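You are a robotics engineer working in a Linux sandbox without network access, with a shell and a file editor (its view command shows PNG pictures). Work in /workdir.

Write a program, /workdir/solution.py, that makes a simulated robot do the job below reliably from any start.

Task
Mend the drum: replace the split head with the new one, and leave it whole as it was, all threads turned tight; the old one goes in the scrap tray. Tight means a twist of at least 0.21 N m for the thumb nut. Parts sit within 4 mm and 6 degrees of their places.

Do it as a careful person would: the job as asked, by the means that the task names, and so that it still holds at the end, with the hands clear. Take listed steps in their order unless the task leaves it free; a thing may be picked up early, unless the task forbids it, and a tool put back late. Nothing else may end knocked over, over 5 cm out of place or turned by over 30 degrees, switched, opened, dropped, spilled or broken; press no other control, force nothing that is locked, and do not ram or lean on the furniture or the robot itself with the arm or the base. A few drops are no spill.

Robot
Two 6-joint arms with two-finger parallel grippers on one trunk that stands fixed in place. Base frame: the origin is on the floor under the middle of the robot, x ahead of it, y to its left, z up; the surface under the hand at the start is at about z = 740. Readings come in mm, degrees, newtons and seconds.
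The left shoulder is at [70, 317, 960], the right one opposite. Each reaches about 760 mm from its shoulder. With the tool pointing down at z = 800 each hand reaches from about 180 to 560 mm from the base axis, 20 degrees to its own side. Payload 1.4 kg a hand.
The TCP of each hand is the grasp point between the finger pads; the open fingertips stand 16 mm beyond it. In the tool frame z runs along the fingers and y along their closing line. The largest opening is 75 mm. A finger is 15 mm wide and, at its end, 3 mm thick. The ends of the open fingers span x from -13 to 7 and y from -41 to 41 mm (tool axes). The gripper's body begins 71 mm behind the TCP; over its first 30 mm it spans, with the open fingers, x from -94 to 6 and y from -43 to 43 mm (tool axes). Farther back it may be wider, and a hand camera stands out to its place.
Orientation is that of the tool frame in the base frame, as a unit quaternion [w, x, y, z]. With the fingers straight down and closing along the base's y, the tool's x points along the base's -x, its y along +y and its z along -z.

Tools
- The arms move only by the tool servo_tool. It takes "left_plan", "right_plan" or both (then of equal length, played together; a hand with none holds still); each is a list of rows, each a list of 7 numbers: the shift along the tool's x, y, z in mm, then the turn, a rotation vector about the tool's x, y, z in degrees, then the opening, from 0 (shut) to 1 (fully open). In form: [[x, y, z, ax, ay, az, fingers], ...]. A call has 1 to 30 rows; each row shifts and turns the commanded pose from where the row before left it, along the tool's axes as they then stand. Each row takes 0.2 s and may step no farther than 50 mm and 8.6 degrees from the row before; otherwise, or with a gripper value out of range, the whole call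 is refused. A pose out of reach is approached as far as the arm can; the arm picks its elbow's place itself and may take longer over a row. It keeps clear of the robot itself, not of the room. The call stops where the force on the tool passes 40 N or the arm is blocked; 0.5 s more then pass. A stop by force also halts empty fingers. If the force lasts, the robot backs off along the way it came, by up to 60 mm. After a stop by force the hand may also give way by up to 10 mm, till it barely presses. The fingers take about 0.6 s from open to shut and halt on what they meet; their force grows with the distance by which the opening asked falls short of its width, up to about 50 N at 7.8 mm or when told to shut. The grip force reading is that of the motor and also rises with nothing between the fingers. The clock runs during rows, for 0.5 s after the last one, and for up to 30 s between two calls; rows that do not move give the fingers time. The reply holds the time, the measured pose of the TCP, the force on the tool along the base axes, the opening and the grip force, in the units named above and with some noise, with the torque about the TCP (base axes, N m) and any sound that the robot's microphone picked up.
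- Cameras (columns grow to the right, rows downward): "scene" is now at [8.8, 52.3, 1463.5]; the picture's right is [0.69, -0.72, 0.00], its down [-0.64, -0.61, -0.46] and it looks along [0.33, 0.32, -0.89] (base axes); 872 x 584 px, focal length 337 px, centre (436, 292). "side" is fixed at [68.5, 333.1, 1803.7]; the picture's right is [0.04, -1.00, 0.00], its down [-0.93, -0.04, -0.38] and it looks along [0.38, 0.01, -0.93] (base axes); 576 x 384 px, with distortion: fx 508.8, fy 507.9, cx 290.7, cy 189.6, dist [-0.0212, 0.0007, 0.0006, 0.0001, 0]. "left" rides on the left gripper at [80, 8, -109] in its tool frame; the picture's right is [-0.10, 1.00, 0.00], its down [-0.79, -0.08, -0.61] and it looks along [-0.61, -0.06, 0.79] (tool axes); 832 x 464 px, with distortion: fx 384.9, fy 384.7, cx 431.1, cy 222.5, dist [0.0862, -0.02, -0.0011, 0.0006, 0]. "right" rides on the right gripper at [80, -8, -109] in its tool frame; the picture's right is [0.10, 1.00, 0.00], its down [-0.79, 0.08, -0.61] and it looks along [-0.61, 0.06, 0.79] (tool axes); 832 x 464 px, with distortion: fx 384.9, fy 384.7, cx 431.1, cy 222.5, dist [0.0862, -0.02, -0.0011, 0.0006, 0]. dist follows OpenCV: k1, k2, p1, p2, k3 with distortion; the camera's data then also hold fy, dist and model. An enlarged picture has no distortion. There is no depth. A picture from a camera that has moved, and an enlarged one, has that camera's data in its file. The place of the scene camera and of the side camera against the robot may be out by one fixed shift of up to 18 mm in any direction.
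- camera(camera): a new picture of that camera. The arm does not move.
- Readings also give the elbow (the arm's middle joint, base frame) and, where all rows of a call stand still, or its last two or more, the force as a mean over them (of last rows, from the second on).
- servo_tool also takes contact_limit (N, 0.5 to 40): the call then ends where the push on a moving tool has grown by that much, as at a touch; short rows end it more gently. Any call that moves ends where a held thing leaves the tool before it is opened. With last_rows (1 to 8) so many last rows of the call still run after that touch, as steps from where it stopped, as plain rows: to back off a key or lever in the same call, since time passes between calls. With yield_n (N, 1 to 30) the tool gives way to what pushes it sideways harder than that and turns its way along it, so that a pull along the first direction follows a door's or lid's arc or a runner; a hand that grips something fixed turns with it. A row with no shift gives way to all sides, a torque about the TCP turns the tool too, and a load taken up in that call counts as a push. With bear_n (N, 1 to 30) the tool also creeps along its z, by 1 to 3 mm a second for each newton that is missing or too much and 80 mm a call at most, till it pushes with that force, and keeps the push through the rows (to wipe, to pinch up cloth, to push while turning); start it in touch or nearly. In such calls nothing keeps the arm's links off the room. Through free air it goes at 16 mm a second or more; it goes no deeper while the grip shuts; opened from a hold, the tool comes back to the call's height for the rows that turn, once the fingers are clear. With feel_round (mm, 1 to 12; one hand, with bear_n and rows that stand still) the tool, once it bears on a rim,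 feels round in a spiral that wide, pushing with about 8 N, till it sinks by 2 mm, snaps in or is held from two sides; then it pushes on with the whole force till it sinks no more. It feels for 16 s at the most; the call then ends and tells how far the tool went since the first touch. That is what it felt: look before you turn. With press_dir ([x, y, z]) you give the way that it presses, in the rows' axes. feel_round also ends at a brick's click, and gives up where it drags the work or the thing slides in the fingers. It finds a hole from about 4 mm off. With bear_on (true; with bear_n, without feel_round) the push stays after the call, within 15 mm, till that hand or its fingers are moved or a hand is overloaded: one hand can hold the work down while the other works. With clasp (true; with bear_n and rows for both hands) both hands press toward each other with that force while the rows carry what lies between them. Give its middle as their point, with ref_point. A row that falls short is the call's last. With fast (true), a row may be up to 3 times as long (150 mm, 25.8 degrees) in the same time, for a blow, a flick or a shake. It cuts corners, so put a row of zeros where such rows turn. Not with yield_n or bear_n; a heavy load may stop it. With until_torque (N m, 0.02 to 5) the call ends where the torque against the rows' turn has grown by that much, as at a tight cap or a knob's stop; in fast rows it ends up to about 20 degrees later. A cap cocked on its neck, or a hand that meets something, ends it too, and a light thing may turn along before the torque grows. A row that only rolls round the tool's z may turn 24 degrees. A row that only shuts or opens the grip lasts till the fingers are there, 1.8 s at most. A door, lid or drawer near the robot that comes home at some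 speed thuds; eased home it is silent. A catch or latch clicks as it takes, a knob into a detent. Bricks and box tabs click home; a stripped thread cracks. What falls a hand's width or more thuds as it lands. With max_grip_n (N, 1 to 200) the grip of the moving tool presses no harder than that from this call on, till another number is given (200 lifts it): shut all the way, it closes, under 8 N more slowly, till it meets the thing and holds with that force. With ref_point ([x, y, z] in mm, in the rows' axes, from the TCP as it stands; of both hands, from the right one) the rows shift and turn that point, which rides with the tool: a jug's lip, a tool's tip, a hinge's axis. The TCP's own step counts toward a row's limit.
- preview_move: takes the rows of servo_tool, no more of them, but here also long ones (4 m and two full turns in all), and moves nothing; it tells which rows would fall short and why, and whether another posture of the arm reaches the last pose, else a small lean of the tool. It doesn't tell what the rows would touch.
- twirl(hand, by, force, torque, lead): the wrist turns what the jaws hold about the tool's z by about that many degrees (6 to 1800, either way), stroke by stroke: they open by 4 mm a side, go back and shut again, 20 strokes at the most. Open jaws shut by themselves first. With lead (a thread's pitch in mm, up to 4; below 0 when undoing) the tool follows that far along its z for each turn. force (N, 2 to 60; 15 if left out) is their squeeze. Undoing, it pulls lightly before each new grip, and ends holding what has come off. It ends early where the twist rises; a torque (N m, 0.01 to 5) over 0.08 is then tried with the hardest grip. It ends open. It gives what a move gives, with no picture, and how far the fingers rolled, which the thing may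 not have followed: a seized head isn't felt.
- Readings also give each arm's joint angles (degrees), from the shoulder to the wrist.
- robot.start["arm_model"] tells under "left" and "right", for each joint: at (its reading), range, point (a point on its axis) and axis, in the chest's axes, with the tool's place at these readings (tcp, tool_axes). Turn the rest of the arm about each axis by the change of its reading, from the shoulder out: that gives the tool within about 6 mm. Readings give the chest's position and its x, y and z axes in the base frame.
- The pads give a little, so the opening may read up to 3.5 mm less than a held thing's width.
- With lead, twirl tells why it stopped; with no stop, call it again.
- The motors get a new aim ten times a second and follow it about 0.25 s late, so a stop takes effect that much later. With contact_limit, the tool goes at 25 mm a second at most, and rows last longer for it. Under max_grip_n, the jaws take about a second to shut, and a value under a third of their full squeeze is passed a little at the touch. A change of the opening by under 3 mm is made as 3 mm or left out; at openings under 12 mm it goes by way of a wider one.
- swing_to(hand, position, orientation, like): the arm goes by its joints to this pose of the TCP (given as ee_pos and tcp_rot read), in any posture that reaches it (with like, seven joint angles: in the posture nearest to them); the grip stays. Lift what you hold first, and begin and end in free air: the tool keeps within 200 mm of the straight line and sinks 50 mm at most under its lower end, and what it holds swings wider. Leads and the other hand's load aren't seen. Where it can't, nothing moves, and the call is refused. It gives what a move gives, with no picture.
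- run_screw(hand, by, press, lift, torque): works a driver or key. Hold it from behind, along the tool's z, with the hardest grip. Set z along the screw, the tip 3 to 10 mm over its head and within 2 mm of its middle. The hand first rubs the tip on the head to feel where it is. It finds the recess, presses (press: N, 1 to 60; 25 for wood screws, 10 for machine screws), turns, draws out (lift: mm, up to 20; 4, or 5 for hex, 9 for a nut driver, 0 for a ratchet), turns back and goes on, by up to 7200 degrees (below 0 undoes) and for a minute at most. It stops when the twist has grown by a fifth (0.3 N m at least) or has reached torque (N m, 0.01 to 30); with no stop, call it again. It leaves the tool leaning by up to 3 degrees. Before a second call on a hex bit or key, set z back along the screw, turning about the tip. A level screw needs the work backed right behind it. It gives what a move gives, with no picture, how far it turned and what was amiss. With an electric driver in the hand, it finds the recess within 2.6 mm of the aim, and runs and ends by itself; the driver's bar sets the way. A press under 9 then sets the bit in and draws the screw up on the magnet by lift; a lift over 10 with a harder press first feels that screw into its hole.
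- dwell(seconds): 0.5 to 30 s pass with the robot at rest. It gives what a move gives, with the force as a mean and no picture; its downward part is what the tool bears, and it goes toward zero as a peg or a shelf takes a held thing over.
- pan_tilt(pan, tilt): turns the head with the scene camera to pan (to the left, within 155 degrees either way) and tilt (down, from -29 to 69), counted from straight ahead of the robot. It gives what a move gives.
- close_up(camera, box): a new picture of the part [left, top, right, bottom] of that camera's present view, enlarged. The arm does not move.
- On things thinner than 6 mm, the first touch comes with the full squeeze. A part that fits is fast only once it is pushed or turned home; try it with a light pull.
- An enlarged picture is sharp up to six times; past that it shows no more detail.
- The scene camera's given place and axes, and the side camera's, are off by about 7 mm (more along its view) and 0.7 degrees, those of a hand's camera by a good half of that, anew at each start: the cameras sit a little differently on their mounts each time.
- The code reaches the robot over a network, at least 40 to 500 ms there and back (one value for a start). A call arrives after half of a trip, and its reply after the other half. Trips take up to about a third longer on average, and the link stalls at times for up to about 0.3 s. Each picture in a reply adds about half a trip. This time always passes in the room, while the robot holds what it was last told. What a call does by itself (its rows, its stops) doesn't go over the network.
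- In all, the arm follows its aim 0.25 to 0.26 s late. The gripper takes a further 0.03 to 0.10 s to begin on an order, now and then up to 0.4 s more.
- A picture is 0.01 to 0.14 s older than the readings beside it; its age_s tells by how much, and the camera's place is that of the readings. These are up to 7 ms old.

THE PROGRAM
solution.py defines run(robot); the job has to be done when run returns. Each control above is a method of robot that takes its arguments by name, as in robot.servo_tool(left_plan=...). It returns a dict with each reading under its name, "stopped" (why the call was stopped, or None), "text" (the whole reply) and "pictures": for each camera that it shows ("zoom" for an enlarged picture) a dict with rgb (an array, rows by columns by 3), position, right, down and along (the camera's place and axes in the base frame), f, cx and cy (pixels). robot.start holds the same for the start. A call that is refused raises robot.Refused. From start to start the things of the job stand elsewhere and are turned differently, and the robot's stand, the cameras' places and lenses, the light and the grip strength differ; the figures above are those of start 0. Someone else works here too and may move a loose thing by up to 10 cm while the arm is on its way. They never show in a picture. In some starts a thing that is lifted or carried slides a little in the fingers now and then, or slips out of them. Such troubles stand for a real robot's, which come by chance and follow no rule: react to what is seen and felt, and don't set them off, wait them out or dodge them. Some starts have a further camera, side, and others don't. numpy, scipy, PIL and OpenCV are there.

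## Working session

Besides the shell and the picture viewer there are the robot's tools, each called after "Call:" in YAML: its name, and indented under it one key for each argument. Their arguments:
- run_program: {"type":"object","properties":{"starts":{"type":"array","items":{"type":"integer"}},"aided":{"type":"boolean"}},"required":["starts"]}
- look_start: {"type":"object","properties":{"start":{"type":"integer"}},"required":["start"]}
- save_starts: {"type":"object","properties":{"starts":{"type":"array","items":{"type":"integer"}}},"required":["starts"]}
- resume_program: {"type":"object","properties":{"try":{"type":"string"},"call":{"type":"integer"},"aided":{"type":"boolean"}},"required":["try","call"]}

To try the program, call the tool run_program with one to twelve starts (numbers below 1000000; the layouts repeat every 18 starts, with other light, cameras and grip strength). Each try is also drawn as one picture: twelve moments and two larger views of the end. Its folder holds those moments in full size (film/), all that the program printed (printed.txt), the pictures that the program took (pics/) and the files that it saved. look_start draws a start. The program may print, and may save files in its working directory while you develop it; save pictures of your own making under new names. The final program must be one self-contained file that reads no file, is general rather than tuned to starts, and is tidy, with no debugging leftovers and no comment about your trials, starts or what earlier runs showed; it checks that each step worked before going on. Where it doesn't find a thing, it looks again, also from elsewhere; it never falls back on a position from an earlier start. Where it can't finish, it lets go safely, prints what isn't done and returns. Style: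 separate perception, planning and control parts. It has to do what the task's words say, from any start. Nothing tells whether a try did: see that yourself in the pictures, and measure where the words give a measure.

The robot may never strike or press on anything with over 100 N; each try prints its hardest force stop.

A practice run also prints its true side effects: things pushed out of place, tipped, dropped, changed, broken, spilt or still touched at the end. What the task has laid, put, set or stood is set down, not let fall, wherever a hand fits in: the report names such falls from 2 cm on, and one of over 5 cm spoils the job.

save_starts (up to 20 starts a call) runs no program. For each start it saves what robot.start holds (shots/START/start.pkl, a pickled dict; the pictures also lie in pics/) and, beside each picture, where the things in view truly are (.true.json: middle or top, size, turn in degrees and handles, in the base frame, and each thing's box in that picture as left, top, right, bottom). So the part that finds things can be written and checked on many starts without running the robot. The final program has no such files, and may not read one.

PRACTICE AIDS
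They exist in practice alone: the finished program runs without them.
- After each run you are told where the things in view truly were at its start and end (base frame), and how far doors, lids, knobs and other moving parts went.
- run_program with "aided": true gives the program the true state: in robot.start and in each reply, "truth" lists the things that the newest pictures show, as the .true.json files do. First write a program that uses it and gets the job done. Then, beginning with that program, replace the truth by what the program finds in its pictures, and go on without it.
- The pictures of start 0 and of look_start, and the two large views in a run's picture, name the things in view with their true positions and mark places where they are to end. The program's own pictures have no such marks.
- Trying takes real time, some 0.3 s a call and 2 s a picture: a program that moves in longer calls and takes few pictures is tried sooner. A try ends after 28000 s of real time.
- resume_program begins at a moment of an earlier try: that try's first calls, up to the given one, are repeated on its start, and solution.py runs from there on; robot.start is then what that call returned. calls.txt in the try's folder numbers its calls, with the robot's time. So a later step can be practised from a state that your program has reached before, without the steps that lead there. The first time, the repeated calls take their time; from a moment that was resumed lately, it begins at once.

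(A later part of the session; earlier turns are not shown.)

```bash
cd /workdir && cat src/70_nuts.py src/75_hoop.py
```

```text
# ======================================================================================
# The job: thumb nuts
# ======================================================================================

KNOB_FIRM = 24.0        # opening asked of fingers that hold a knob


class NutWork:
    """Turns the thumb nut of one rod in strokes about its own axis."""

    HOVER = 13.0        # rise of the hand at which the fingers pass over the knob
    LOWEST = 2.5        # a nut nearer to its seat than this is taken higher up, so that the fingers pass over the hoop
    SNUG = 0.25         # N m at which a nut is taken to have met its seat

    def __init__(self, crew, i):
        self.world, self.eyes, self.i, self.name = crew.world, crew.eyes, i, NUTS[i]
        self.arm = crew.take_arm(needed(plan_strokes(self.world, crew.reaches, i), f"the {self.name} is out of reach").side)
        self.strokes = needed(plan_strokes(self.world, [self.arm.reach], i), f"the {self.name} is out of reach")
        self.azimuth = self.entry = self.strokes.middle     # of the hand now, and as it last went down round the knob
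        self.leads = {}
        note('NUT', i, self.strokes.side, self.strokes.lean, round(self.strokes.lo), round(self.strokes.hi), 't', self.arm.reply['t'])  #DBG

    @property
    def undone(self):
        """Turns by which the nut stands over its seat."""
        return self.world.fitted[self.name][2, 3] - NUT_SEAT

    def grip_pose(self, azimuth, rise=0.0):
        return nut_grip(self.world.rod(self.i, NUT_SEAT + max(self.undone, self.LOWEST) + rise), azimuth, self.strokes.lean)

    def arc(self, azimuth, step, offset=np.zeros(3), rise=0.0, drift=np.zeros(3)):
        """Read joint values that carry the hand round the nut, and by a drift, and then rest."""
        shares = np.r_[gentle_shares(int(abs(azimuth - self.azimuth) / step) + 2), 1]
        poses = [shift(*(s * drift)) @ self.grip_pose(self.azimuth + s * (azimuth - self.azimuth), rise) @ shift(*offset)
                 for s in shares]
        return list(self.arm.joints(np.array(poses)))

    def approach(self, first, last):
        """Come over the nut and look at it from both ends of a stroke that will run from first to last."""
        self.arm.travel(self.arm.joints(self.grip_pose(last, self.HOVER + 10)), NUT_CLEAR)
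        self.azimuth = last
        self.eyes.confirm(self.arm, "drum")
        self.swing((first + last) / 2)
        self.regrip(first)

    def let_go(self):
        """Open and raise the fingers over the knob; one that has caught on the hoop is turned back out."""
        arm, hover = self.arm, self.grip_pose(self.azimuth, self.HOVER)
        arm.glide(hover, opening=NUT_CLEAR, fast=True)
        if arm.miss(hover)[2] > 7: note('   let go miss', arm.miss(hover), arm.width, arm.force)  #DBG
        if arm.miss(hover)[2] > 9:
            arm.play(self.arc(self.entry, 6, rise=self.HOVER), KNOB_FIRM + 8)
            raise Mishap(f"the fingers did not come free of the {self.name}")

    def swing(self, azimuth):
        """Let go, go round over the knob, and look."""
        self.let_go()
        self.arm.play(self.arc(azimuth, 24, rise=self.HOVER), fast=True)
        self.azimuth = azimuth
        if not self.eyes.look(self.arm, "drum"):
            raise Mishap("the drum is not seen under the hand")

    def regrip(self, azimuth):
        """Bring the open fingers round the knob where the next stroke begins."""
        self.swing(azimuth)
        self.entry = azimuth
        self.leads[azimuth] = self.arm.settle(self.grip_pose(azimuth), 7, self.leads.get(azimuth, np.zeros(3)))

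    def homing(self, degrees):
        """A drift of the hand that draws a drum which has crept back toward its place."""
        astray = self.world.rod(self.i, drum="home") - self.world.rod(self.i)
        distance = np.linalg.norm(astray) + 1e-9
        return astray / distance * np.clip(0.5 * (distance - 5), 0, 9) * min(abs(degrees) / 90, 1)

    def stroke(self, azimuth, step=24.0, press=0.0, **options):
        """Close on the knob and turn it to an azimuth; returns whether a torque that was asked for ended that."""
        arm, start, asked = self.arm, self.arm.tool, azimuth - self.azimuth
        offset = np.clip(arm.miss(self.grip_pose(self.azimuth)), (-3, 0, -3), (3, 0, 1.5))
        path = self.arc(azimuth, step, offset, drift=self.homing(asked) + (asked / 360 - press) * UP)
        try:
            twisted = arm.play(path, KNOB_FIRM, fast=step > 8.5, **options)
        finally:
            turned = asked / 2 + wrap(heading(arm.tool[:, 1]) - heading(start[:, 1]) - asked / 2)
            self.azimuth += turned
            self.world.fitted[self.name] = rod_pose(self.i, NUT_SEAT + max(self.undone + turned / 360, 0))
            self.world.touch()
        note('   stroke %.1f -> %.2f' % (turned, self.undone), twisted or '', 'homing', self.homing(asked)[:2], 'end miss', arm.miss(self.grip_pose(self.azimuth) @ shift(*offset)), 'w', arm.width, 'Mz', arm.torque[2], 'F', arm.force)  #DBG
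        if arm.width < KNOB_FIRM + 2:
            raise Mishap(f"the {self.name} is not between the fingers")
        return twisted

    def drum_yaw(self):
        """How far the drum stands turned from its place; it is looked at again if it has been touched."""
        if self.world.touched and not any(self.eyes.look(viewer, "drum") for viewer in (self.eyes.scene, self.arm)):
            raise Mishap("the drum is not seen")
        return heading(self.world.astray()[:, 0])

    # --- off

    def loosen(self):
        """Undo the first bit slowly, and see that the drum does not turn along."""
        before = self.drum_yaw()
        self.stroke(self.azimuth + 25, step=4)
        along = self.drum_yaw() - before
        if along > 10:
            self.stroke(self.azimuth - along, step=4)
            raise Mishap(f"the drum turns along with the {self.name}")

    def take_off(self):
        arm, strokes = self.arm, self.strokes
        self.approach(strokes.lo, strokes.hi)
        if self.undone < 0.1:
            self.loosen()
        while self.undone < THREAD + 3:
            if self.azimuth > strokes.hi - 20:
                self.regrip(strokes.lo)
            self.stroke(min(strokes.hi, self.azimuth + max(360 * (THREAD + 0.35 - self.undone), 60)))
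            if self.undone > THREAD + 0.3 and self.lift_off():
                return
        raise Mishap(f"the {self.name} does not come off")

    def lift_off(self):
        """Draw an undone nut off its rod; returns False if it still holds."""
        arm, world, counted = self.arm, self.world, self.world.fitted[self.name]
        world.fitted[self.name] = rod_pose(self.i, NUT_SEAT + THREAD)
        self.regrip(self.strokes.middle - 15)
        self.stroke(self.strokes.middle + 15, step=8)
        start = arm.tool
        arm.glide(shift(z=11) @ start, step=3)
        note('   lift', arm.tool[:3, 3] - start[:3, 3], arm.force)  #DBG
        if arm.tool[2, 3] - start[2, 3] < 5:
            arm.glide(start, step=3)
            world.fitted[self.name] = counted
            return False
        arm.hold(self.name, inv(start) @ world.place("drum") @ world.fitted[self.name])
        world.remove(self.name)
        arm.glide(shift(z=30) @ start, step=8, free=True)
        self.eyes.check_load(arm)
        self.eyes.look(arm, "drum")
        return True

    # --- on

    def run_down(self):
        """Spin the nut down to a little above its seat."""
        strokes = self.strokes
        self.approach(strokes.hi, strokes.lo)
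        while self.undone > 1.05:
            if self.azimuth < strokes.lo + 20:
                self.regrip(strokes.hi)
            goal = max(strokes.lo, self.azimuth - 360 * (self.undone - 0.95))
            if self.stroke(goal, press=2.5 * (self.undone > THREAD - 1), until_torque=self.SNUG) and self.draw_up():
                break
        self.swing(self.azimuth)

    def draw_up(self):
        """Turn a nut that has met its seat on in small steps, until it turns no more or the drum begins to turn
        with it; returns False if the twist was not that of the seat."""
        before, twists = self.drum_yaw(), []
        for _ in range(8):
            if self.azimuth < self.strokes.lo + 8:
                self.regrip(self.strokes.hi)
            self.stroke(self.azimuth - 6, step=4)
            twists.append(self.arm.torque[2])
            note('   twist', twists[-1], tr(self))  #DBG
            if max(twists[-2:]) < 0.15 and len(twists) > 1:
                return False
            if twists[-1] > 0.45 or (twists[-1] > 0.15 and self.drum_yaw() < before - 1.5):
                break
        if max(twists) < self.SNUG:
            return False
        self.world.fitted[self.name] = SEATS[self.name]
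        return True

    def tighten(self):
        strokes = self.strokes
        self.approach(strokes.hi, strokes.lo)
        for _ in range(int(360 * (THREAD + 2) / 50)):
            if self.azimuth < strokes.lo + 20:
                self.regrip(strokes.hi)
            before = self.drum_yaw()
            twisted = self.stroke(max(strokes.lo, self.azimuth - 55), step=6, until_torque=self.SNUG)
            if (twisted or self.drum_yaw() < before - 6) and self.draw_up():
                self.swing(self.azimuth)
                return
        raise Mishap(f"the {self.name} does not get tight")


class NutCarry:
    """Carries the thumb nut of one rod to the table and back."""

    def __init__(self, crew, i, keep_out=()):
        self.crew, self.world, self.eyes = crew, crew.world, crew.eyes
        self.i, self.name, self.keep_out = i, NUTS[i], keep_out

    def pick_up(self, pinch):
        arm, world = self.crew.take_arm(needed(pinch, f"the {self.name} is out of reach").side), self.world
        note('PICK', self.name, pinch.side, round(pinch.azimuth), pinch.lean, pinch.height, 'tilt %.0f' % tilt_of(world.pose(self.name)))  #DBG
        arm.travel(arm.joints(shift(z=30) @ pinch.pose(world.pose(self.name))), NUT_WIDE)
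        tilt = tilt_of(world.pose(self.name))
        self.eyes.confirm(arm, self.name)
        nut = world.pose(self.name)
        if abs(tilt_of(nut) - tilt) > 20:
            raise Mishap(f"the {self.name} lies otherwise than it seemed")
        arm.settle(pinch.pose(nut), 8, free=True)
        arm.grip(33)
        arm.hold(self.name, pinch.held(inv(arm.tool) @ nut))
        world.remove(self.name)
        arm.glide(shift(z=35) @ arm.tool, step=10, opening=KNOB_FIRM if pinch.height > KNOB_FOOT else 0, free=True)
        self.eyes.check_load(arm)

    def set_down(self):
        arm, world = self.crew.arm, self.world
        place, azimuth, lying = needed(plan_nut_spot(world, arm.reach, arm.load_pose, world.rod(self.i), self.keep_out),
                                       f"there is no place for the {self.name}")
        note('  spot', place, round(azimuth), lying, 'lean %.0f' % held_lean(arm.load_pose))  #DBG
        arm.travel(arm.joints(carrying(arm.load_pose, place + 20 * UP, azimuth, lying)))
        self.eyes.check_load(arm)
        if not arm.lower(carrying(arm.load_pose, place, azimuth, lying)):
            raise Mishap(f"the {self.name} did not meet the table")
        arm.relax()
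        world.lay(self.name, rested(NUT, arm.tool @ arm.load_pose, TABLE))
        arm.unload()
        arm.grip(33)
        arm.glide(shift(z=30) @ arm.tool, step=10, opening=NUT_WIDE)
        self.eyes.confirm(arm, self.name)

    def stand(self):
        """Leave the nut standing on the table; one that has fallen takes more than one move."""
        for _ in range(4):
            if self.world.stands_on(self.name, 0):
                return
            if not self.crew.load:
                self.pick_up(plan_righting(self.world, self.crew.reaches, self.name))
            self.set_down()
        raise Mishap(f"the {self.name} does not stand")

    def fetch(self):
        """Bring the nut to its rod; it is set down and taken anew until it sits well enough in the fingers."""
        crew, world = self.crew, self.world
        for _ in range(5):
            if not crew.load:
                pinch = None if world.toppled(self.name) else plan_fetch(world, crew.reaches, self.i)
                self.pick_up(pinch or plan_righting(world, crew.reaches, self.name))
            azimuth = plan_slip(world, crew.arm.reach, self.i, crew.arm.load_pose)
            if azimuth is not None:
                return self.slip_on(azimuth)
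            self.set_down()
        raise Mishap(f"the {self.name} cannot be brought to its rod")

    def slip_on(self, azimuth):
        """Lower the held nut over its rod and leave it there."""
        arm, world, lead = self.crew.arm, self.world, np.zeros(3)
        arm.travel(arm.joints(carrying(arm.load_pose, world.rod(self.i, ROD_TOP + 28), azimuth)))
        self.eyes.confirm(arm, "drum")
        for attempt in range(8):
            arm.glide(carrying(arm.load_pose, world.rod(self.i, ROD_TOP + 26) + lead, azimuth), step=6)
            self.eyes.look(arm, "drum")
            tip = self.eyes.rod_tip(arm, self.i)

            def miss():
                return apply(arm.tool, arm.load_pose[:3, 3]) - tip
            for _ in range(3):
                T = carrying(arm.load_pose, tip + lead, azimuth)
                arm.glide(shift(z=-5) @ T, step=4)
                landing = miss()
                if landing[2] > -2.5:
                    arm.wind(shift(z=-5) @ T, 0, 1.5 + 0.2 * attempt, 2)
                arm.glide(shift(z=-12) @ T, step=4)
                world.touch()
                note('INSERT', attempt, lead, 'landing', landing, 'miss', miss(), 'F', arm.force)  #DBG
                if miss()[2] < -4.5:
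                    break
                lead = lead - landing * [0.7, 0.7, 0]
                arm.glide(shift(z=12) @ T, step=6)
            self.eyes.check_load(arm)
            if -11.5 < miss()[2] < -4.5 and np.hypot(*miss()[:2]) < 5:
                arm.relax()
                arm.unload()
                world.fitted[self.name] = rod_pose(self.i, NUT_SEAT + THREAD)
                arm.glide(shift(z=25) @ arm.tool, step=8, opening=NUT_CLEAR)
                return
        raise Mishap(f"the {self.name} does not go over its rod")


# ======================================================================================
# The job: the hoop
# ======================================================================================

class HoopWork:
    """Carries the hoop by a pinch on its wall."""

    def __init__(self, crew, side):
        self.crew, self.world, self.eyes = crew, crew.world, crew.eyes
        self.arm = crew.take_arm(side)

    def take(self, grip):
        """Pinch the hoop however it lies, and lift it clear of the rods."""
        arm, world = self.arm, self.world
        name = "drum" if "hoop" in world.fitted else "hoop"
        arm.travel(arm.joints(world.pose("hoop") @ shift(z=35) @ grip), HOOP_CLEAR)
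        self.eyes.confirm(arm, name)
        hoop = world.pose("hoop")
        arm.settle(hoop @ grip, 6, free=True)
        arm.hold("hoop", shift(y=arm.miss(hoop @ grip)[1]) @ inv(arm.tool) @ hoop)
        world.remove("hoop")
        rise = 38
        if flat_distance(hoop[:3, 3], world.place("drum")[:3, 3]) < 2 * ROD_CIRCLE:
            rise = max(rise, TABLE + ROD_TOP + 20 - apply(hoop, HOOP.rim)[:, 2].min())
            world.touch()
        arm.glide(shift(z=rise) @ arm.tool, step=4, opening=0, free=True)
        self.eyes.check_load(arm)

    def let_go(self):
        self.arm.relax()
        self.arm.unload()
        self.arm.glide(shift(z=40) @ self.arm.tool, step=10, opening=HOOP_CLEAR)

    def set_down(self, spot):
        arm = self.arm
        arm.travel(arm.joints(shift(z=25) @ spot @ inv(arm.load_pose)))
        self.eyes.check_load(arm)
        if not arm.lower(spot @ inv(arm.load_pose)):
            raise Mishap("the hoop did not meet the table")
        self.world.stand("hoop", levelled(arm.tool @ arm.load_pose, TABLE))
        self.let_go()
        self.eyes.confirm(arm, "hoop")

    def offset(self, quarter):
        """The held hoop's pose in the drum's frame."""
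        return inv(self.world.place("drum") @ quarter) @ self.arm.tool @ self.arm.load_pose

    def measure(self, quarter):
        """Where each hole of the held hoop is against the foot of its rod."""
        arm = self.arm
        if arm.width < 1 or not self.eyes.sight(arm):
            self.eyes.check_load(arm)
            self.eyes.look(arm, "drum")
        return np.array([(self.offset(quarter) @ rod_pose(i) - rod_pose(i))[:3, 3] for i in range(4)])

    def put_on(self, quarter):
        """Thread the four ears over the rods."""
        arm, world, lead = self.arm, self.world, np.eye(4)

        def goal(height):
            return world.place("drum", height) @ quarter @ lead @ inv(arm.load_pose)

        self.eyes.look(self.eyes.scene, "drum")
        arm.travel(arm.joints(goal(ROD_TOP + 25)))
        self.eyes.check_load(arm)
        self.measure(quarter)
        for attempt in range(12):
            arm.glide(goal(ROD_TOP + 8), step=3)
            miss = self.offset(quarter)
            holes = self.measure(quarter)
            note('HOVER', attempt, holes.ravel(), 'miss', miss[:2, 3], round(heading(miss[:, 0]), 1))  #DBG
            if np.linalg.norm(holes[:, :2], axis=1).max() < 1.6 + 0.15 * attempt:
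                arm.glide(goal(ROD_TOP - 3), step=2)
                arm.wind(goal(ROD_TOP - 3), ROD_TOP - HOOP_SEAT + 1, 1.5 + 0.1 * attempt, 2)
                world.touch()
                holes = self.measure(quarter)
                note('DOWN', attempt, holes.ravel(), arm.force)  #DBG
                if holes[:, 2].max() < ROD_TOP - 8 and holes[:, 2].mean() < HOOP_SEAT + 5:
                    world.fitted["hoop"] = SEATS["hoop"]
                    self.let_go()
                    return
            lead = lead @ upright(-0.7 * miss[0, 3], -0.7 * miss[1, 3], 0, -0.7 * heading(miss[:, 0]))
            arm.glide(goal(ROD_TOP + 25), step=6)
        raise Mishap("the hoop does not go over the rods")
```

```bash
cd /workdir && cat src/80_heads.py src/90_job.py dev/lib4.py
```

```text
# ======================================================================================
# The job: the heads
# ======================================================================================

class HeadWork:
    """Carries a head by its edge, with the hand coming from the side."""

    def __init__(self, crew, name, source, target):
        self.world, self.eyes, self.name = crew.world, crew.eyes, name
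        if crew.load:
            roll = 90 if crew.arm.load_pose[1, 2] * tool_turn(0, 90, 90)[2, 1] > 0 else -90
            self.taking = self.leaving = plan_side_grip(self.world, crew.arm.reach.holding(), roll, target)[1]
        else:
            _, self.taking, self.leaving = plan_head_move(self.world, crew.reaches, source, target)
        if self.leaving is None:
            raise Mishap(f"no arm can carry the {name} from the {source} to the {target}")
        fresh = self.leaving.side not in crew.calibrated
        self.arm = crew.take_arm(self.leaving.side)
        if fresh and not crew.load:
            _, *grips = plan_head_move(self.world, [self.arm.reach], source, target)
            self.taking, self.leaving = grips if grips[1] else (self.taking, self.leaving)
        note('HEAD', source, self.taking.side, self.taking.roll, self.taking.azimuth, self.taking.pitch, self.leaving.azimuth, self.leaving.pitch, 't', self.arm.reply['t'])  #DBG

    def enter(self, name, level, depth):
        """Bring the open fingers round the head's edge; returns where that edge is."""
        arm, grip = self.arm, self.taking

        def edge():
            return grip.edge(self.world.place(name, level)[:3, 3])
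        arm.travel(arm.joints(grip.pose(edge() + 25 * UP, -25, HEAD_CLEAR)), HEAD_CLEAR)
        self.eyes.confirm(arm, name)
        arm.glide(grip.pose(edge() - 4 * UP, -20, HEAD_CLEAR), step=6, free=True)
        self.eyes.look(arm, name, doubts=Eyes.DOUBTS[:2])
        T = grip.pose(edge() - 4 * UP, depth, HEAD_CLEAR)
        arm.glide(T, step=4)
        note('   enter miss', arm.miss(T), arm.force)  #DBG
        if np.linalg.norm(arm.miss(T)) > 9:
            raise Mishap(f"the fingers did not get round the {self.name}")
        return edge()

    def lift(self, depth, way):
        """Close on the head, which then lies flat between the pads, and raise it."""
        arm, flat = self.arm, SideGrip(self.arm.name, self.taking.roll, 0, 0)
        arm.grip(0)
        by_ring = arm.width < HEAD_HEIGHT - 5
        arm.hold(self.name, inv(flat.pose(flat.edge(np.zeros(3)), *((5, arm.width + 1) if by_ring else (depth, HEAD_HEIGHT)))))
        self.world.remove(self.name)
        arm.glide(shift(*way) @ arm.tool, step=6, free=True)
        self.eyes.check_load(arm)

    def take_from_shell(self):
        """Tilt the head up on the lower finger until it lies along the fingers, and only then close them."""
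        arm, grip = self.arm, self.taking
        edge = self.enter("drum", HEAD_SEAT, SHALLOW - 1)
        self.world.touch()
        tilt = np.radians(grip.pitch + 1)
        raised = edge + (HEAD_RADIUS + SHELL_RADIUS) * (np.sin(tilt) * UP + (1 - np.cos(tilt)) * grip.ahead)
        arm.glide(grip.pose(edge + 20 * UP, SHALLOW, HEAD_CLEAR), step=4)
        arm.glide(grip.pose(raised, SHALLOW + 5, HEAD_HEIGHT), step=4)
        self.lift(SHALLOW + 3, 35 * UP + 3 * grip.ahead)

    def take_from_rest(self):
        arm, world, grip = self.arm, self.world, self.taking
        q = plan_view(arm.reach, arm.mount, world.place(self.name, 40)[:3, 3], 0, 280, 40)
        if q is not None:
            arm.travel(q, Arm.FULL_WIDTH)
            self.eyes.confirm(arm, self.name)
        edge = self.enter(self.name, NEW_HEAD_LEVEL, DEEP)
        arm.glide(grip.pose(edge + 135 * np.sin(np.radians(grip.pitch)) * UP, DEEP, HEAD_HEIGHT), step=4)
        world.stand("rest", world.place(self.name))
        self.lift(DEEP, 45 * UP)

    def open(self):
        """Let the held head down on the lower finger."""
        self.arm.unload()
        self.arm.grip(24)
        self.arm.grip(HEAD_CLEAR)

    def leave_in_tray(self):
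        """Stand the far edge on the tray's floor, then lower the near edge on the lower finger."""
        arm, world, grip = self.arm, self.world, self.leaving

        def touching():
            T = grip.pose(tray_edge(world, grip), SHALLOW, HEAD_HEIGHT)
            return shift(z=TABLE + TRAY_FLOOR - apply(T @ arm.load_pose, HEAD.rim)[:, 2].min()) @ T
        self.eyes.look(self.eyes.scene, "tray")
        arm.travel(arm.joints(shift(z=35) @ touching()))
        self.eyes.check_load(arm)
        self.eyes.confirm(arm, "tray")
        arm.glide(shift(z=-5) @ touching(), step=5)
        edge, rises = tray_edge(world, grip), np.arange(10.0, 30, 3)
        self.open()
        free = arm.reach.ease([grip.pose(edge + rise * UP, SHALLOW, HEAD_CLEAR) for rise in rises], HEAD_CLEAR) > 3
        rise = rises[np.argmax(free)] if free.any() else rises[-1]
        world.stand(self.name, shift(*(edge + HEAD_RADIUS * grip.ahead)), (8, 8, 1))
        arm.glide(grip.pose(edge + rise * UP, SHALLOW, HEAD_CLEAR), step=5)
        arm.glide(grip.pose(edge + (rise + 4) * UP, -12, HEAD_CLEAR), step=4)
        arm.glide(grip.pose(edge + 70 * UP, -12, HEAD_CLEAR), step=10)

    def lay_on_shell(self):
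        """Hook the far side of the collar over the shell, then let the near side down on the lower finger."""
        arm, world, grip = self.arm, self.world, self.leaving

        def hooking(beyond, above):
            """The tool pose that has the collar's far lip so far beyond and above the shell's far rim."""
            lying = grip.turn @ arm.load_pose
            lip = apply(lying, SHELL_RADIUS * unit((grip.ahead @ lying[:3, :3]) * [1, 1, 0]))
            return shift(*(world.place("drum", SHELL_TOP + above)[:3, 3] + (SHELL_RADIUS + beyond) * grip.ahead - lip)) @ grip.turn
        self.eyes.look(self.eyes.scene, "drum")
        arm.travel(arm.joints(hooking(4, 35)))
        for above in (10, -10):
            self.eyes.check_load(arm)
            self.eyes.look(arm, "drum", doubts=Eyes.DOUBTS[:2])
            self.eyes.sight(arm)
            arm.glide(hooking(4, above), step=4)
        arm.glide(hooking(-1, -11), step=2)
        world.touch()
        world.fitted[self.name] = SEATS[self.name]
        self.open()
        edge = grip.edge(world.place("drum", HEAD_SEAT)[:3, 3])
        over_rim = SHELL_TOP - HEAD_SEAT + 6
        for rise, depth, step in ((over_rim + DEEP * np.sin(np.radians(grip.pitch)), DEEP, 4), (over_rim, 4, 3), (-3, 4, 3),
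                                  (-3, -20, 5), (30, -25, 10)):
            arm.glide(grip.pose(edge + rise * UP, depth, HEAD_CLEAR), step=step)


# ======================================================================================
# The job as a whole
# ======================================================================================

class Job:
    """The steps of the repair. Each one starts from what the world holds, so it can be repeated after a mishap."""

    TRIES = 7

    def __init__(self, robot):
        self.crew = Crew(robot)
        self.world = self.crew.world
        self.tight = set()
        self.steps = [("find the parts", self.crew.survey),
                      ("take the thumb nuts off", self.remove_nuts),
                      ("take the hoop off", self.remove_hoop),
                      ("put the split head in the scrap tray", self.scrap_old_head),
                      ("lay the new head on the shell", self.fit_new_head),
                      ("put the hoop back", self.fit_hoop),
                      ("put the thumb nuts back", self.fit_nuts),
                      ("tighten the thumb nuts", self.tighten_nuts),
                      ("check the drum", self.check)]

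    def nut_order(self, rods, crosswise=False):
        crew = self.crew
        order = plan_nut_order(self.world, crew.reaches, crew.arm and crew.arm.name, rods, crosswise)
        return sorted(order, key=lambda i: NUTS[i] != crew.load)

    def remove_nuts(self):
        crew, world = self.crew, self.world
        world.remove("hoop's place")
        plan = plan_hoop(world, crew.reaches, crew.eye)
        if plan:
            world.stand("hoop's place", plan[2])
        keep_out = head_room(world, crew.reaches)
        for i in self.nut_order([i for i, name in enumerate(NUTS) if not world.stands_on(name, 0)]):
            if NUTS[i] in world.fitted:
                NutWork(crew, i).take_off()
            NutCarry(crew, i, keep_out).stand()
        world.remove("hoop's place")

    def take_hoop(self):
        crew = self.crew
        if not crew.load:
            side, grip = needed(plan_hoop_take(self.world, crew.reaches, crew.eye), "no arm can take the hoop")
            HoopWork(crew, side).take(grip)

    def remove_hoop(self):
        crew, world = self.crew, self.world
        if "hoop" in world.fitted:
            side, grip, spot = needed(plan_hoop(world, crew.reaches, crew.eye), "no arm can carry the hoop to a free place")
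            HoopWork(crew, side).take(grip)
        else:
            self.take_hoop()
            spot = plan_hoop_spot(world, crew.reaches, crew.arm.name, inv(crew.arm.load_pose), crew.arm.tool)[1]
        HoopWork(crew, crew.arm.name).set_down(needed(spot, "there is no place for the hoop"))

    def scrap_old_head(self):
        crew, world = self.crew, self.world
        if "old head" not in world.standing:
            work = HeadWork(crew, "old head", "drum", "tray")
            if not crew.load:
                work.take_from_shell()
            work.leave_in_tray()
            if not crew.find("old head"):
                world.lose("old head", world.pose("old head"))
                raise Mishap("the split head is not seen in the scrap tray")
        if not world.stands_on("old head", TRAY_FLOOR):
            raise Unfinished("the split head does not lie in the scrap tray")

    def sits_well(self, name, tilt):
        """Whether a part that should be on the drum lies level on its seat."""
        T = self.crew.fitted_pose(name)
        if not near_seat(name, T):
            self.world.lose(name, self.world.pose(name))
            raise Mishap(f"the {name} is not seen on its seat")
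        return tilt_of(T) < tilt and np.linalg.norm(T[:3, 3] - SEATS[name][:3, 3]) < 5

    def fit_new_head(self):
        crew, world = self.crew, self.world
        for _ in range(4):
            if "new head" in world.fitted and self.sits_well("new head", 2.5):
                return
            if "new head" in world.standing and not world.stands_on("new head", NEW_HEAD_LEVEL):
                raise Unfinished("the new head lies where no finger gets under it")
            on_shell = "new head" in world.fitted
            work = HeadWork(crew, "new head", "drum" if on_shell else "rest", "drum")
            if on_shell:
                work.take_from_shell()
            elif not crew.load:
                work.take_from_rest()
            work.lay_on_shell()
        raise Mishap("the new head does not lie level on the shell")

    def fit_hoop(self):
        crew, world = self.crew, self.world
        for _ in range(4):
            if "hoop" in world.fitted and self.sits_well("hoop", 2.0):
                return
            self.take_hoop()
            quarter = plan_hoop_quarter(world, crew.arm.reach, inv(crew.arm.load_pose), crew.eye)
            HoopWork(crew, crew.arm.name).put_on(quarter)
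        raise Mishap("the hoop does not lie level on the head")

    def fit_nuts(self):
        world = self.world
        rods = [i for i, name in enumerate(NUTS) if name not in world.fitted or world.fitted[name][2, 3] > NUT_SEAT + 1.1]
        for i in self.nut_order(rods):
            if NUTS[i] not in world.fitted:
                NutCarry(self.crew, i).fetch()
            NutWork(self.crew, i).run_down()

    def tighten_nuts(self):
        for i in self.nut_order(sorted(set(range(4)) - self.tight), crosswise=True):
            NutWork(self.crew, i).tighten()
            self.tight.add(i)

    def check(self):
        crew, world = self.crew, self.world
        for name in world.fitted:
            T = crew.fitted_pose(name) if name != "new head" else SEATS[name]
            if T is None or np.linalg.norm(T[:3, 3] - SEATS[name][:3, 3]) > 5:
                raise Unfinished(f"the {name} is not seen on its seat")
        astray = world.astray()
        note('astray', astray[:2, 3], heading(astray[:, 0]))  #DBG
        if np.hypot(*astray[:2, 3]) > 45 or abs(heading(astray[:, 0])) > 28:
            raise Unfinished("the drum has crept from its place")

    def persist(self, step):
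        """Carry a step out, looking again and repeating it after each mishap."""
        mishaps, trouble = collections.Counter(), None
        while max(mishaps.values(), default=0) < self.TRIES:
            try:
                if trouble and self.crew.arm:
                    self.crew.recover()
                return step()
            except Mishap as mishap:
                trouble = str(mishap)
                mishaps[len(self.world.fitted), len(self.tight)] += 1
                print(f"Trying again: {trouble}")
                trace()  #DBG
        raise Unfinished(trouble)

    def withdraw(self):
        """Set down what is held and take the hands clear, as far as that can be done."""
        crew = self.crew
        for _ in range(3):
            try:
                if crew.load:
                    crew.put_aside()
                if crew.arm and not crew.load:
                    crew.arm.back_off()
                    crew.park(crew.arm)
                return
            except Mishap as mishap:
                print(f"While withdrawing: {mishap}")

    def do(self):
        while self.steps:
            try:
                checkpoint(self)  #DBG
                self.persist(self.steps[0][1])
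            except Unfinished as reason:
                self.withdraw()
                print(f"Stopped because {reason}. Not done: {', '.join(text for text, _ in self.steps)}.")
                return
            del self.steps[0]
        self.withdraw()
        print("The drum is mended.")


def run(robot):
    Job(robot).do()


# ---- development only
import pickle as _pickle, time as _time, traceback as _tb, copyreg as _copyreg
np.set_printoptions(precision=2, suppress=True, linewidth=220)
LOG=[]; _notes=open('notes.txt','w'); SPENT={}
def note(*a): print(*a,file=_notes,flush=True)
def trace(): note('MISHAP #',Logged.count,' < '.join(f'{f.name}' for f in _tb.extract_tb(__import__('sys').exc_info()[2])[:0:-1]),'|',__import__('sys').exc_info()[1])
class Logged:
    count=0; truth=None; time=0
    def __init__(self, robot):
        self._r=robot; self.start=robot.start; self.Refused=robot.Refused; self.t0=_time.time(); Logged.truth=robot.start.get('truth')
        LOG.append(('start',{}, self._strip(robot.start)))
    def _strip(self,r):
        o={k:v for k,v in r.items() if k!='pictures'}
        o['pictures']={c:{a:b for a,b in p.items() if a!='rgb'} for c,p in r.get('pictures',{}).items()}
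        return o
    def __getattr__(self,name):
        f=getattr(self._r,name)
        def g(**kw):
            t=_time.time(); r=f(**kw); Logged.count+=1; s=SPENT.setdefault(name,[0,0]); s[0]+=1; s[1]+=_time.time()-t
            LOG.append((name,kw,self._strip(r))); Logged.time=r.get('t',Logged.time)
            Logged.truth=r.get('truth',Logged.truth)
            extra=[l for l in r['text'].split('\n') if not l.startswith(('left_','right_','t:','chest','head pan','left joints','right joints'))]
            if name not in ('camera','close_up') and (extra or r.get('stopped')): note('   #',Logged.count,name,str(extra or r.get('stopped'))[:150])
            return r
        return g
def draw(pic,shape,T,others=(),img=None,col=None):
    if img is None: img=np.ascontiguousarray(pic.rgb[...,::-1]).copy()
    rows,px,n,s=visible_edges(pic,shape,T,others)
    cols=[(0,0,255),(0,255,0),(255,0,0),(255,0,255),(255,255,0),(0,160,255)]
    for r,p in zip(rows,px):
        cv2.circle(img,tuple(np.rint(p*16).astype(int)),12,col or cols[int(r[9])%6],-1,cv2.LINE_AA,4)
    return img
def overlay(tag,pic,shape,T,others=()): cv2.imwrite(f'o{Logged.count:04d}{tag}.jpg',draw(pic,shape,T,others),[1,70])
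TRUE={'drum':'small drum shell','hoop':'drum hoop','tray':'scrap tray','old head':'split head',**dict.fromkeys(NUTS,'thumb nut')}
def truth_of(name,near=None):
    t=Logged.truth
    if t is None: return ''
    ts=[x for x in (t['things'] if isinstance(t,dict) else t) if x['name']==TRUE.get(name,name) and 'centre' in x]
    if not ts: return ''
    x=min(ts,key=lambda n:flat_distance(n['centre'],near)) if near is not None else ts[0]
    return 'true %s %d %d'%([int(v) for v in x['centre']],x['yaw'],x['tilt'])
def tr(work): return truth_of(work.name,work.arm.tool[:3,3])+' '+truth_of('drum')
def seen(eyes,viewer,name,pic,shape,fit,others,mm,level,noise):
    W=eyes.world; P=W.place(name); guess=inv(W.estimator.camera(viewer))@W.place(name,level); d=untwist(inv(guess)@fit.T)
    core=name=='drum' and mm==0
    note('  core' if core else ' look '+name,viewer.name[0],mm,'#',Logged.count,'sup %.2f n %d sur %.0f'%(fit.support,fit.count,fit.surprise),'d',d[[0,1,2,5]].round(1),*(() if core else ('est',P[:2,3].round(1),'%.1f'%heading(P[:,0]),truth_of(name,P[:3,3]))))
    if not core and (mm>1 or fit.support<0.36 or viewer.name=='scene' or name!='drum' or Logged.count%4==0): overlay('' if mm<1 else '_%d'%mm,pic,shape,fit.T,others)
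def held(eyes,arm,pic,centred,fit,pivot):
    T=arm.mount@fit.T@shift(*-pivot)@arm.load_pose; c=apply(arm.tool@T,[0,0,SHAPES[arm.load].height/2])
    note(' held',arm.load,'#',Logged.count,'sup %.2f n %d'%(fit.support,fit.count),'moved',untwist(shift(*-pivot)@T@inv(arm.load_pose)@shift(*pivot)).round(1),'tilt %.1f'%tilt_of(arm.tool@T),'w',arm.width,'est',c.round(1),truth_of(arm.load,c))
    overlay('h',pic,centred,fit.T)
def fallen(name,pic,fit,T,camera,others):
    c=middle_of(SHAPES[name],T)
    note(' fallen',name,'#',Logged.count,'sup %.2f n %d sur %.0f'%(fit.support,fit.count,fit.surprise),'est',c.round(1),'tilt %.0f toward %.0f'%(tilt_of(T),heading(T[:,2])),truth_of(name,c))
    overlay('x',pic,SHAPES[name],inv(camera)@T,others)
def sighted(eyes,arm,pic,guess,fit,others):
    W=eyes.world; T=inv(W.place('drum'))@W.estimator.camera(eyes.scene)@fit.T; c=(W.place('drum')@T)[:3,3]-W.place('drum')[:3,3]
    note(' sight',arm.load,'#',Logged.count,'sup %.2f n %d'%(fit.support,fit.count),'moved',untwist(inv(guess)@fit.T).round(1),'rel',c.round(1),'yaw %.1f tilt %.1f'%(heading(T[:,0]),tilt_of(T)),truth_of(arm.load),truth_of('drum'))
    overlay('s',pic,SHAPES[arm.load],fit.T,others)
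def checkpoint(job,name=None):
    name=name or str(9-len(job.steps))
    class P(_pickle.Pickler):
        def persistent_id(self,o):
            if isinstance(o,Logged): return 'robot'
            if isinstance(o,type) and globals().get(o.__name__) is o and o.__module__==Crew.__module__: return 'C:'+o.__name__
        def reducer_override(self,o):
            if isinstance(o,Picture): return (_copyreg._reconstructor,(type(o),object,None),{k:v for k,v in o.__dict__.items() if k not in ('rgb','tone','blocked')})
            if type(o).__module__==Crew.__module__ and not isinstance(o,type): return (_copyreg._reconstructor,(type(o),object,None),{k:({a:b for a,b in v.items() if a!='pictures'} if k=='reply' else v) for k,v in o.__dict__.items()})
            return NotImplemented
    with open(f'ck_{name}.pkl','wb') as f: P(f).dump((Logged.count,job.crew,job.tight,len(job.steps)))
    note('CHECKPOINT',name,Logged.count,job.steps[0][0],'t',Logged.time,'real %.0f'%(_time.time()-job.crew.robot.t0))
def restore(robot,path):
    class U(_pickle.Unpickler):
        def persistent_load(self,i): return robot if i=='robot' else globals()[i[2:]]
    Logged.count,crew,tight,left=U(open(path,'rb')).load()
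    global Crew
    C=Crew; Crew=lambda r: crew
    try: job=Job(robot)
    finally: Crew=C
    job.tight=tight; job.steps=job.steps[len(job.steps)-left:]
    return job
def run(robot):
    robot=Logged(robot)
    try: main(robot)
    except BaseException:
        note(_tb.format_exc()); raise
    finally: _pickle.dump(LOG,open('log.pkl','wb')); note('END t',Logged.time,'real %.0f cpu %.0f'%(_time.time()-robot.t0,_time.process_time()),{k:(a,round(b)) for k,(a,b) in SPENT.items()})
def main(robot): Job(robot).do()
```

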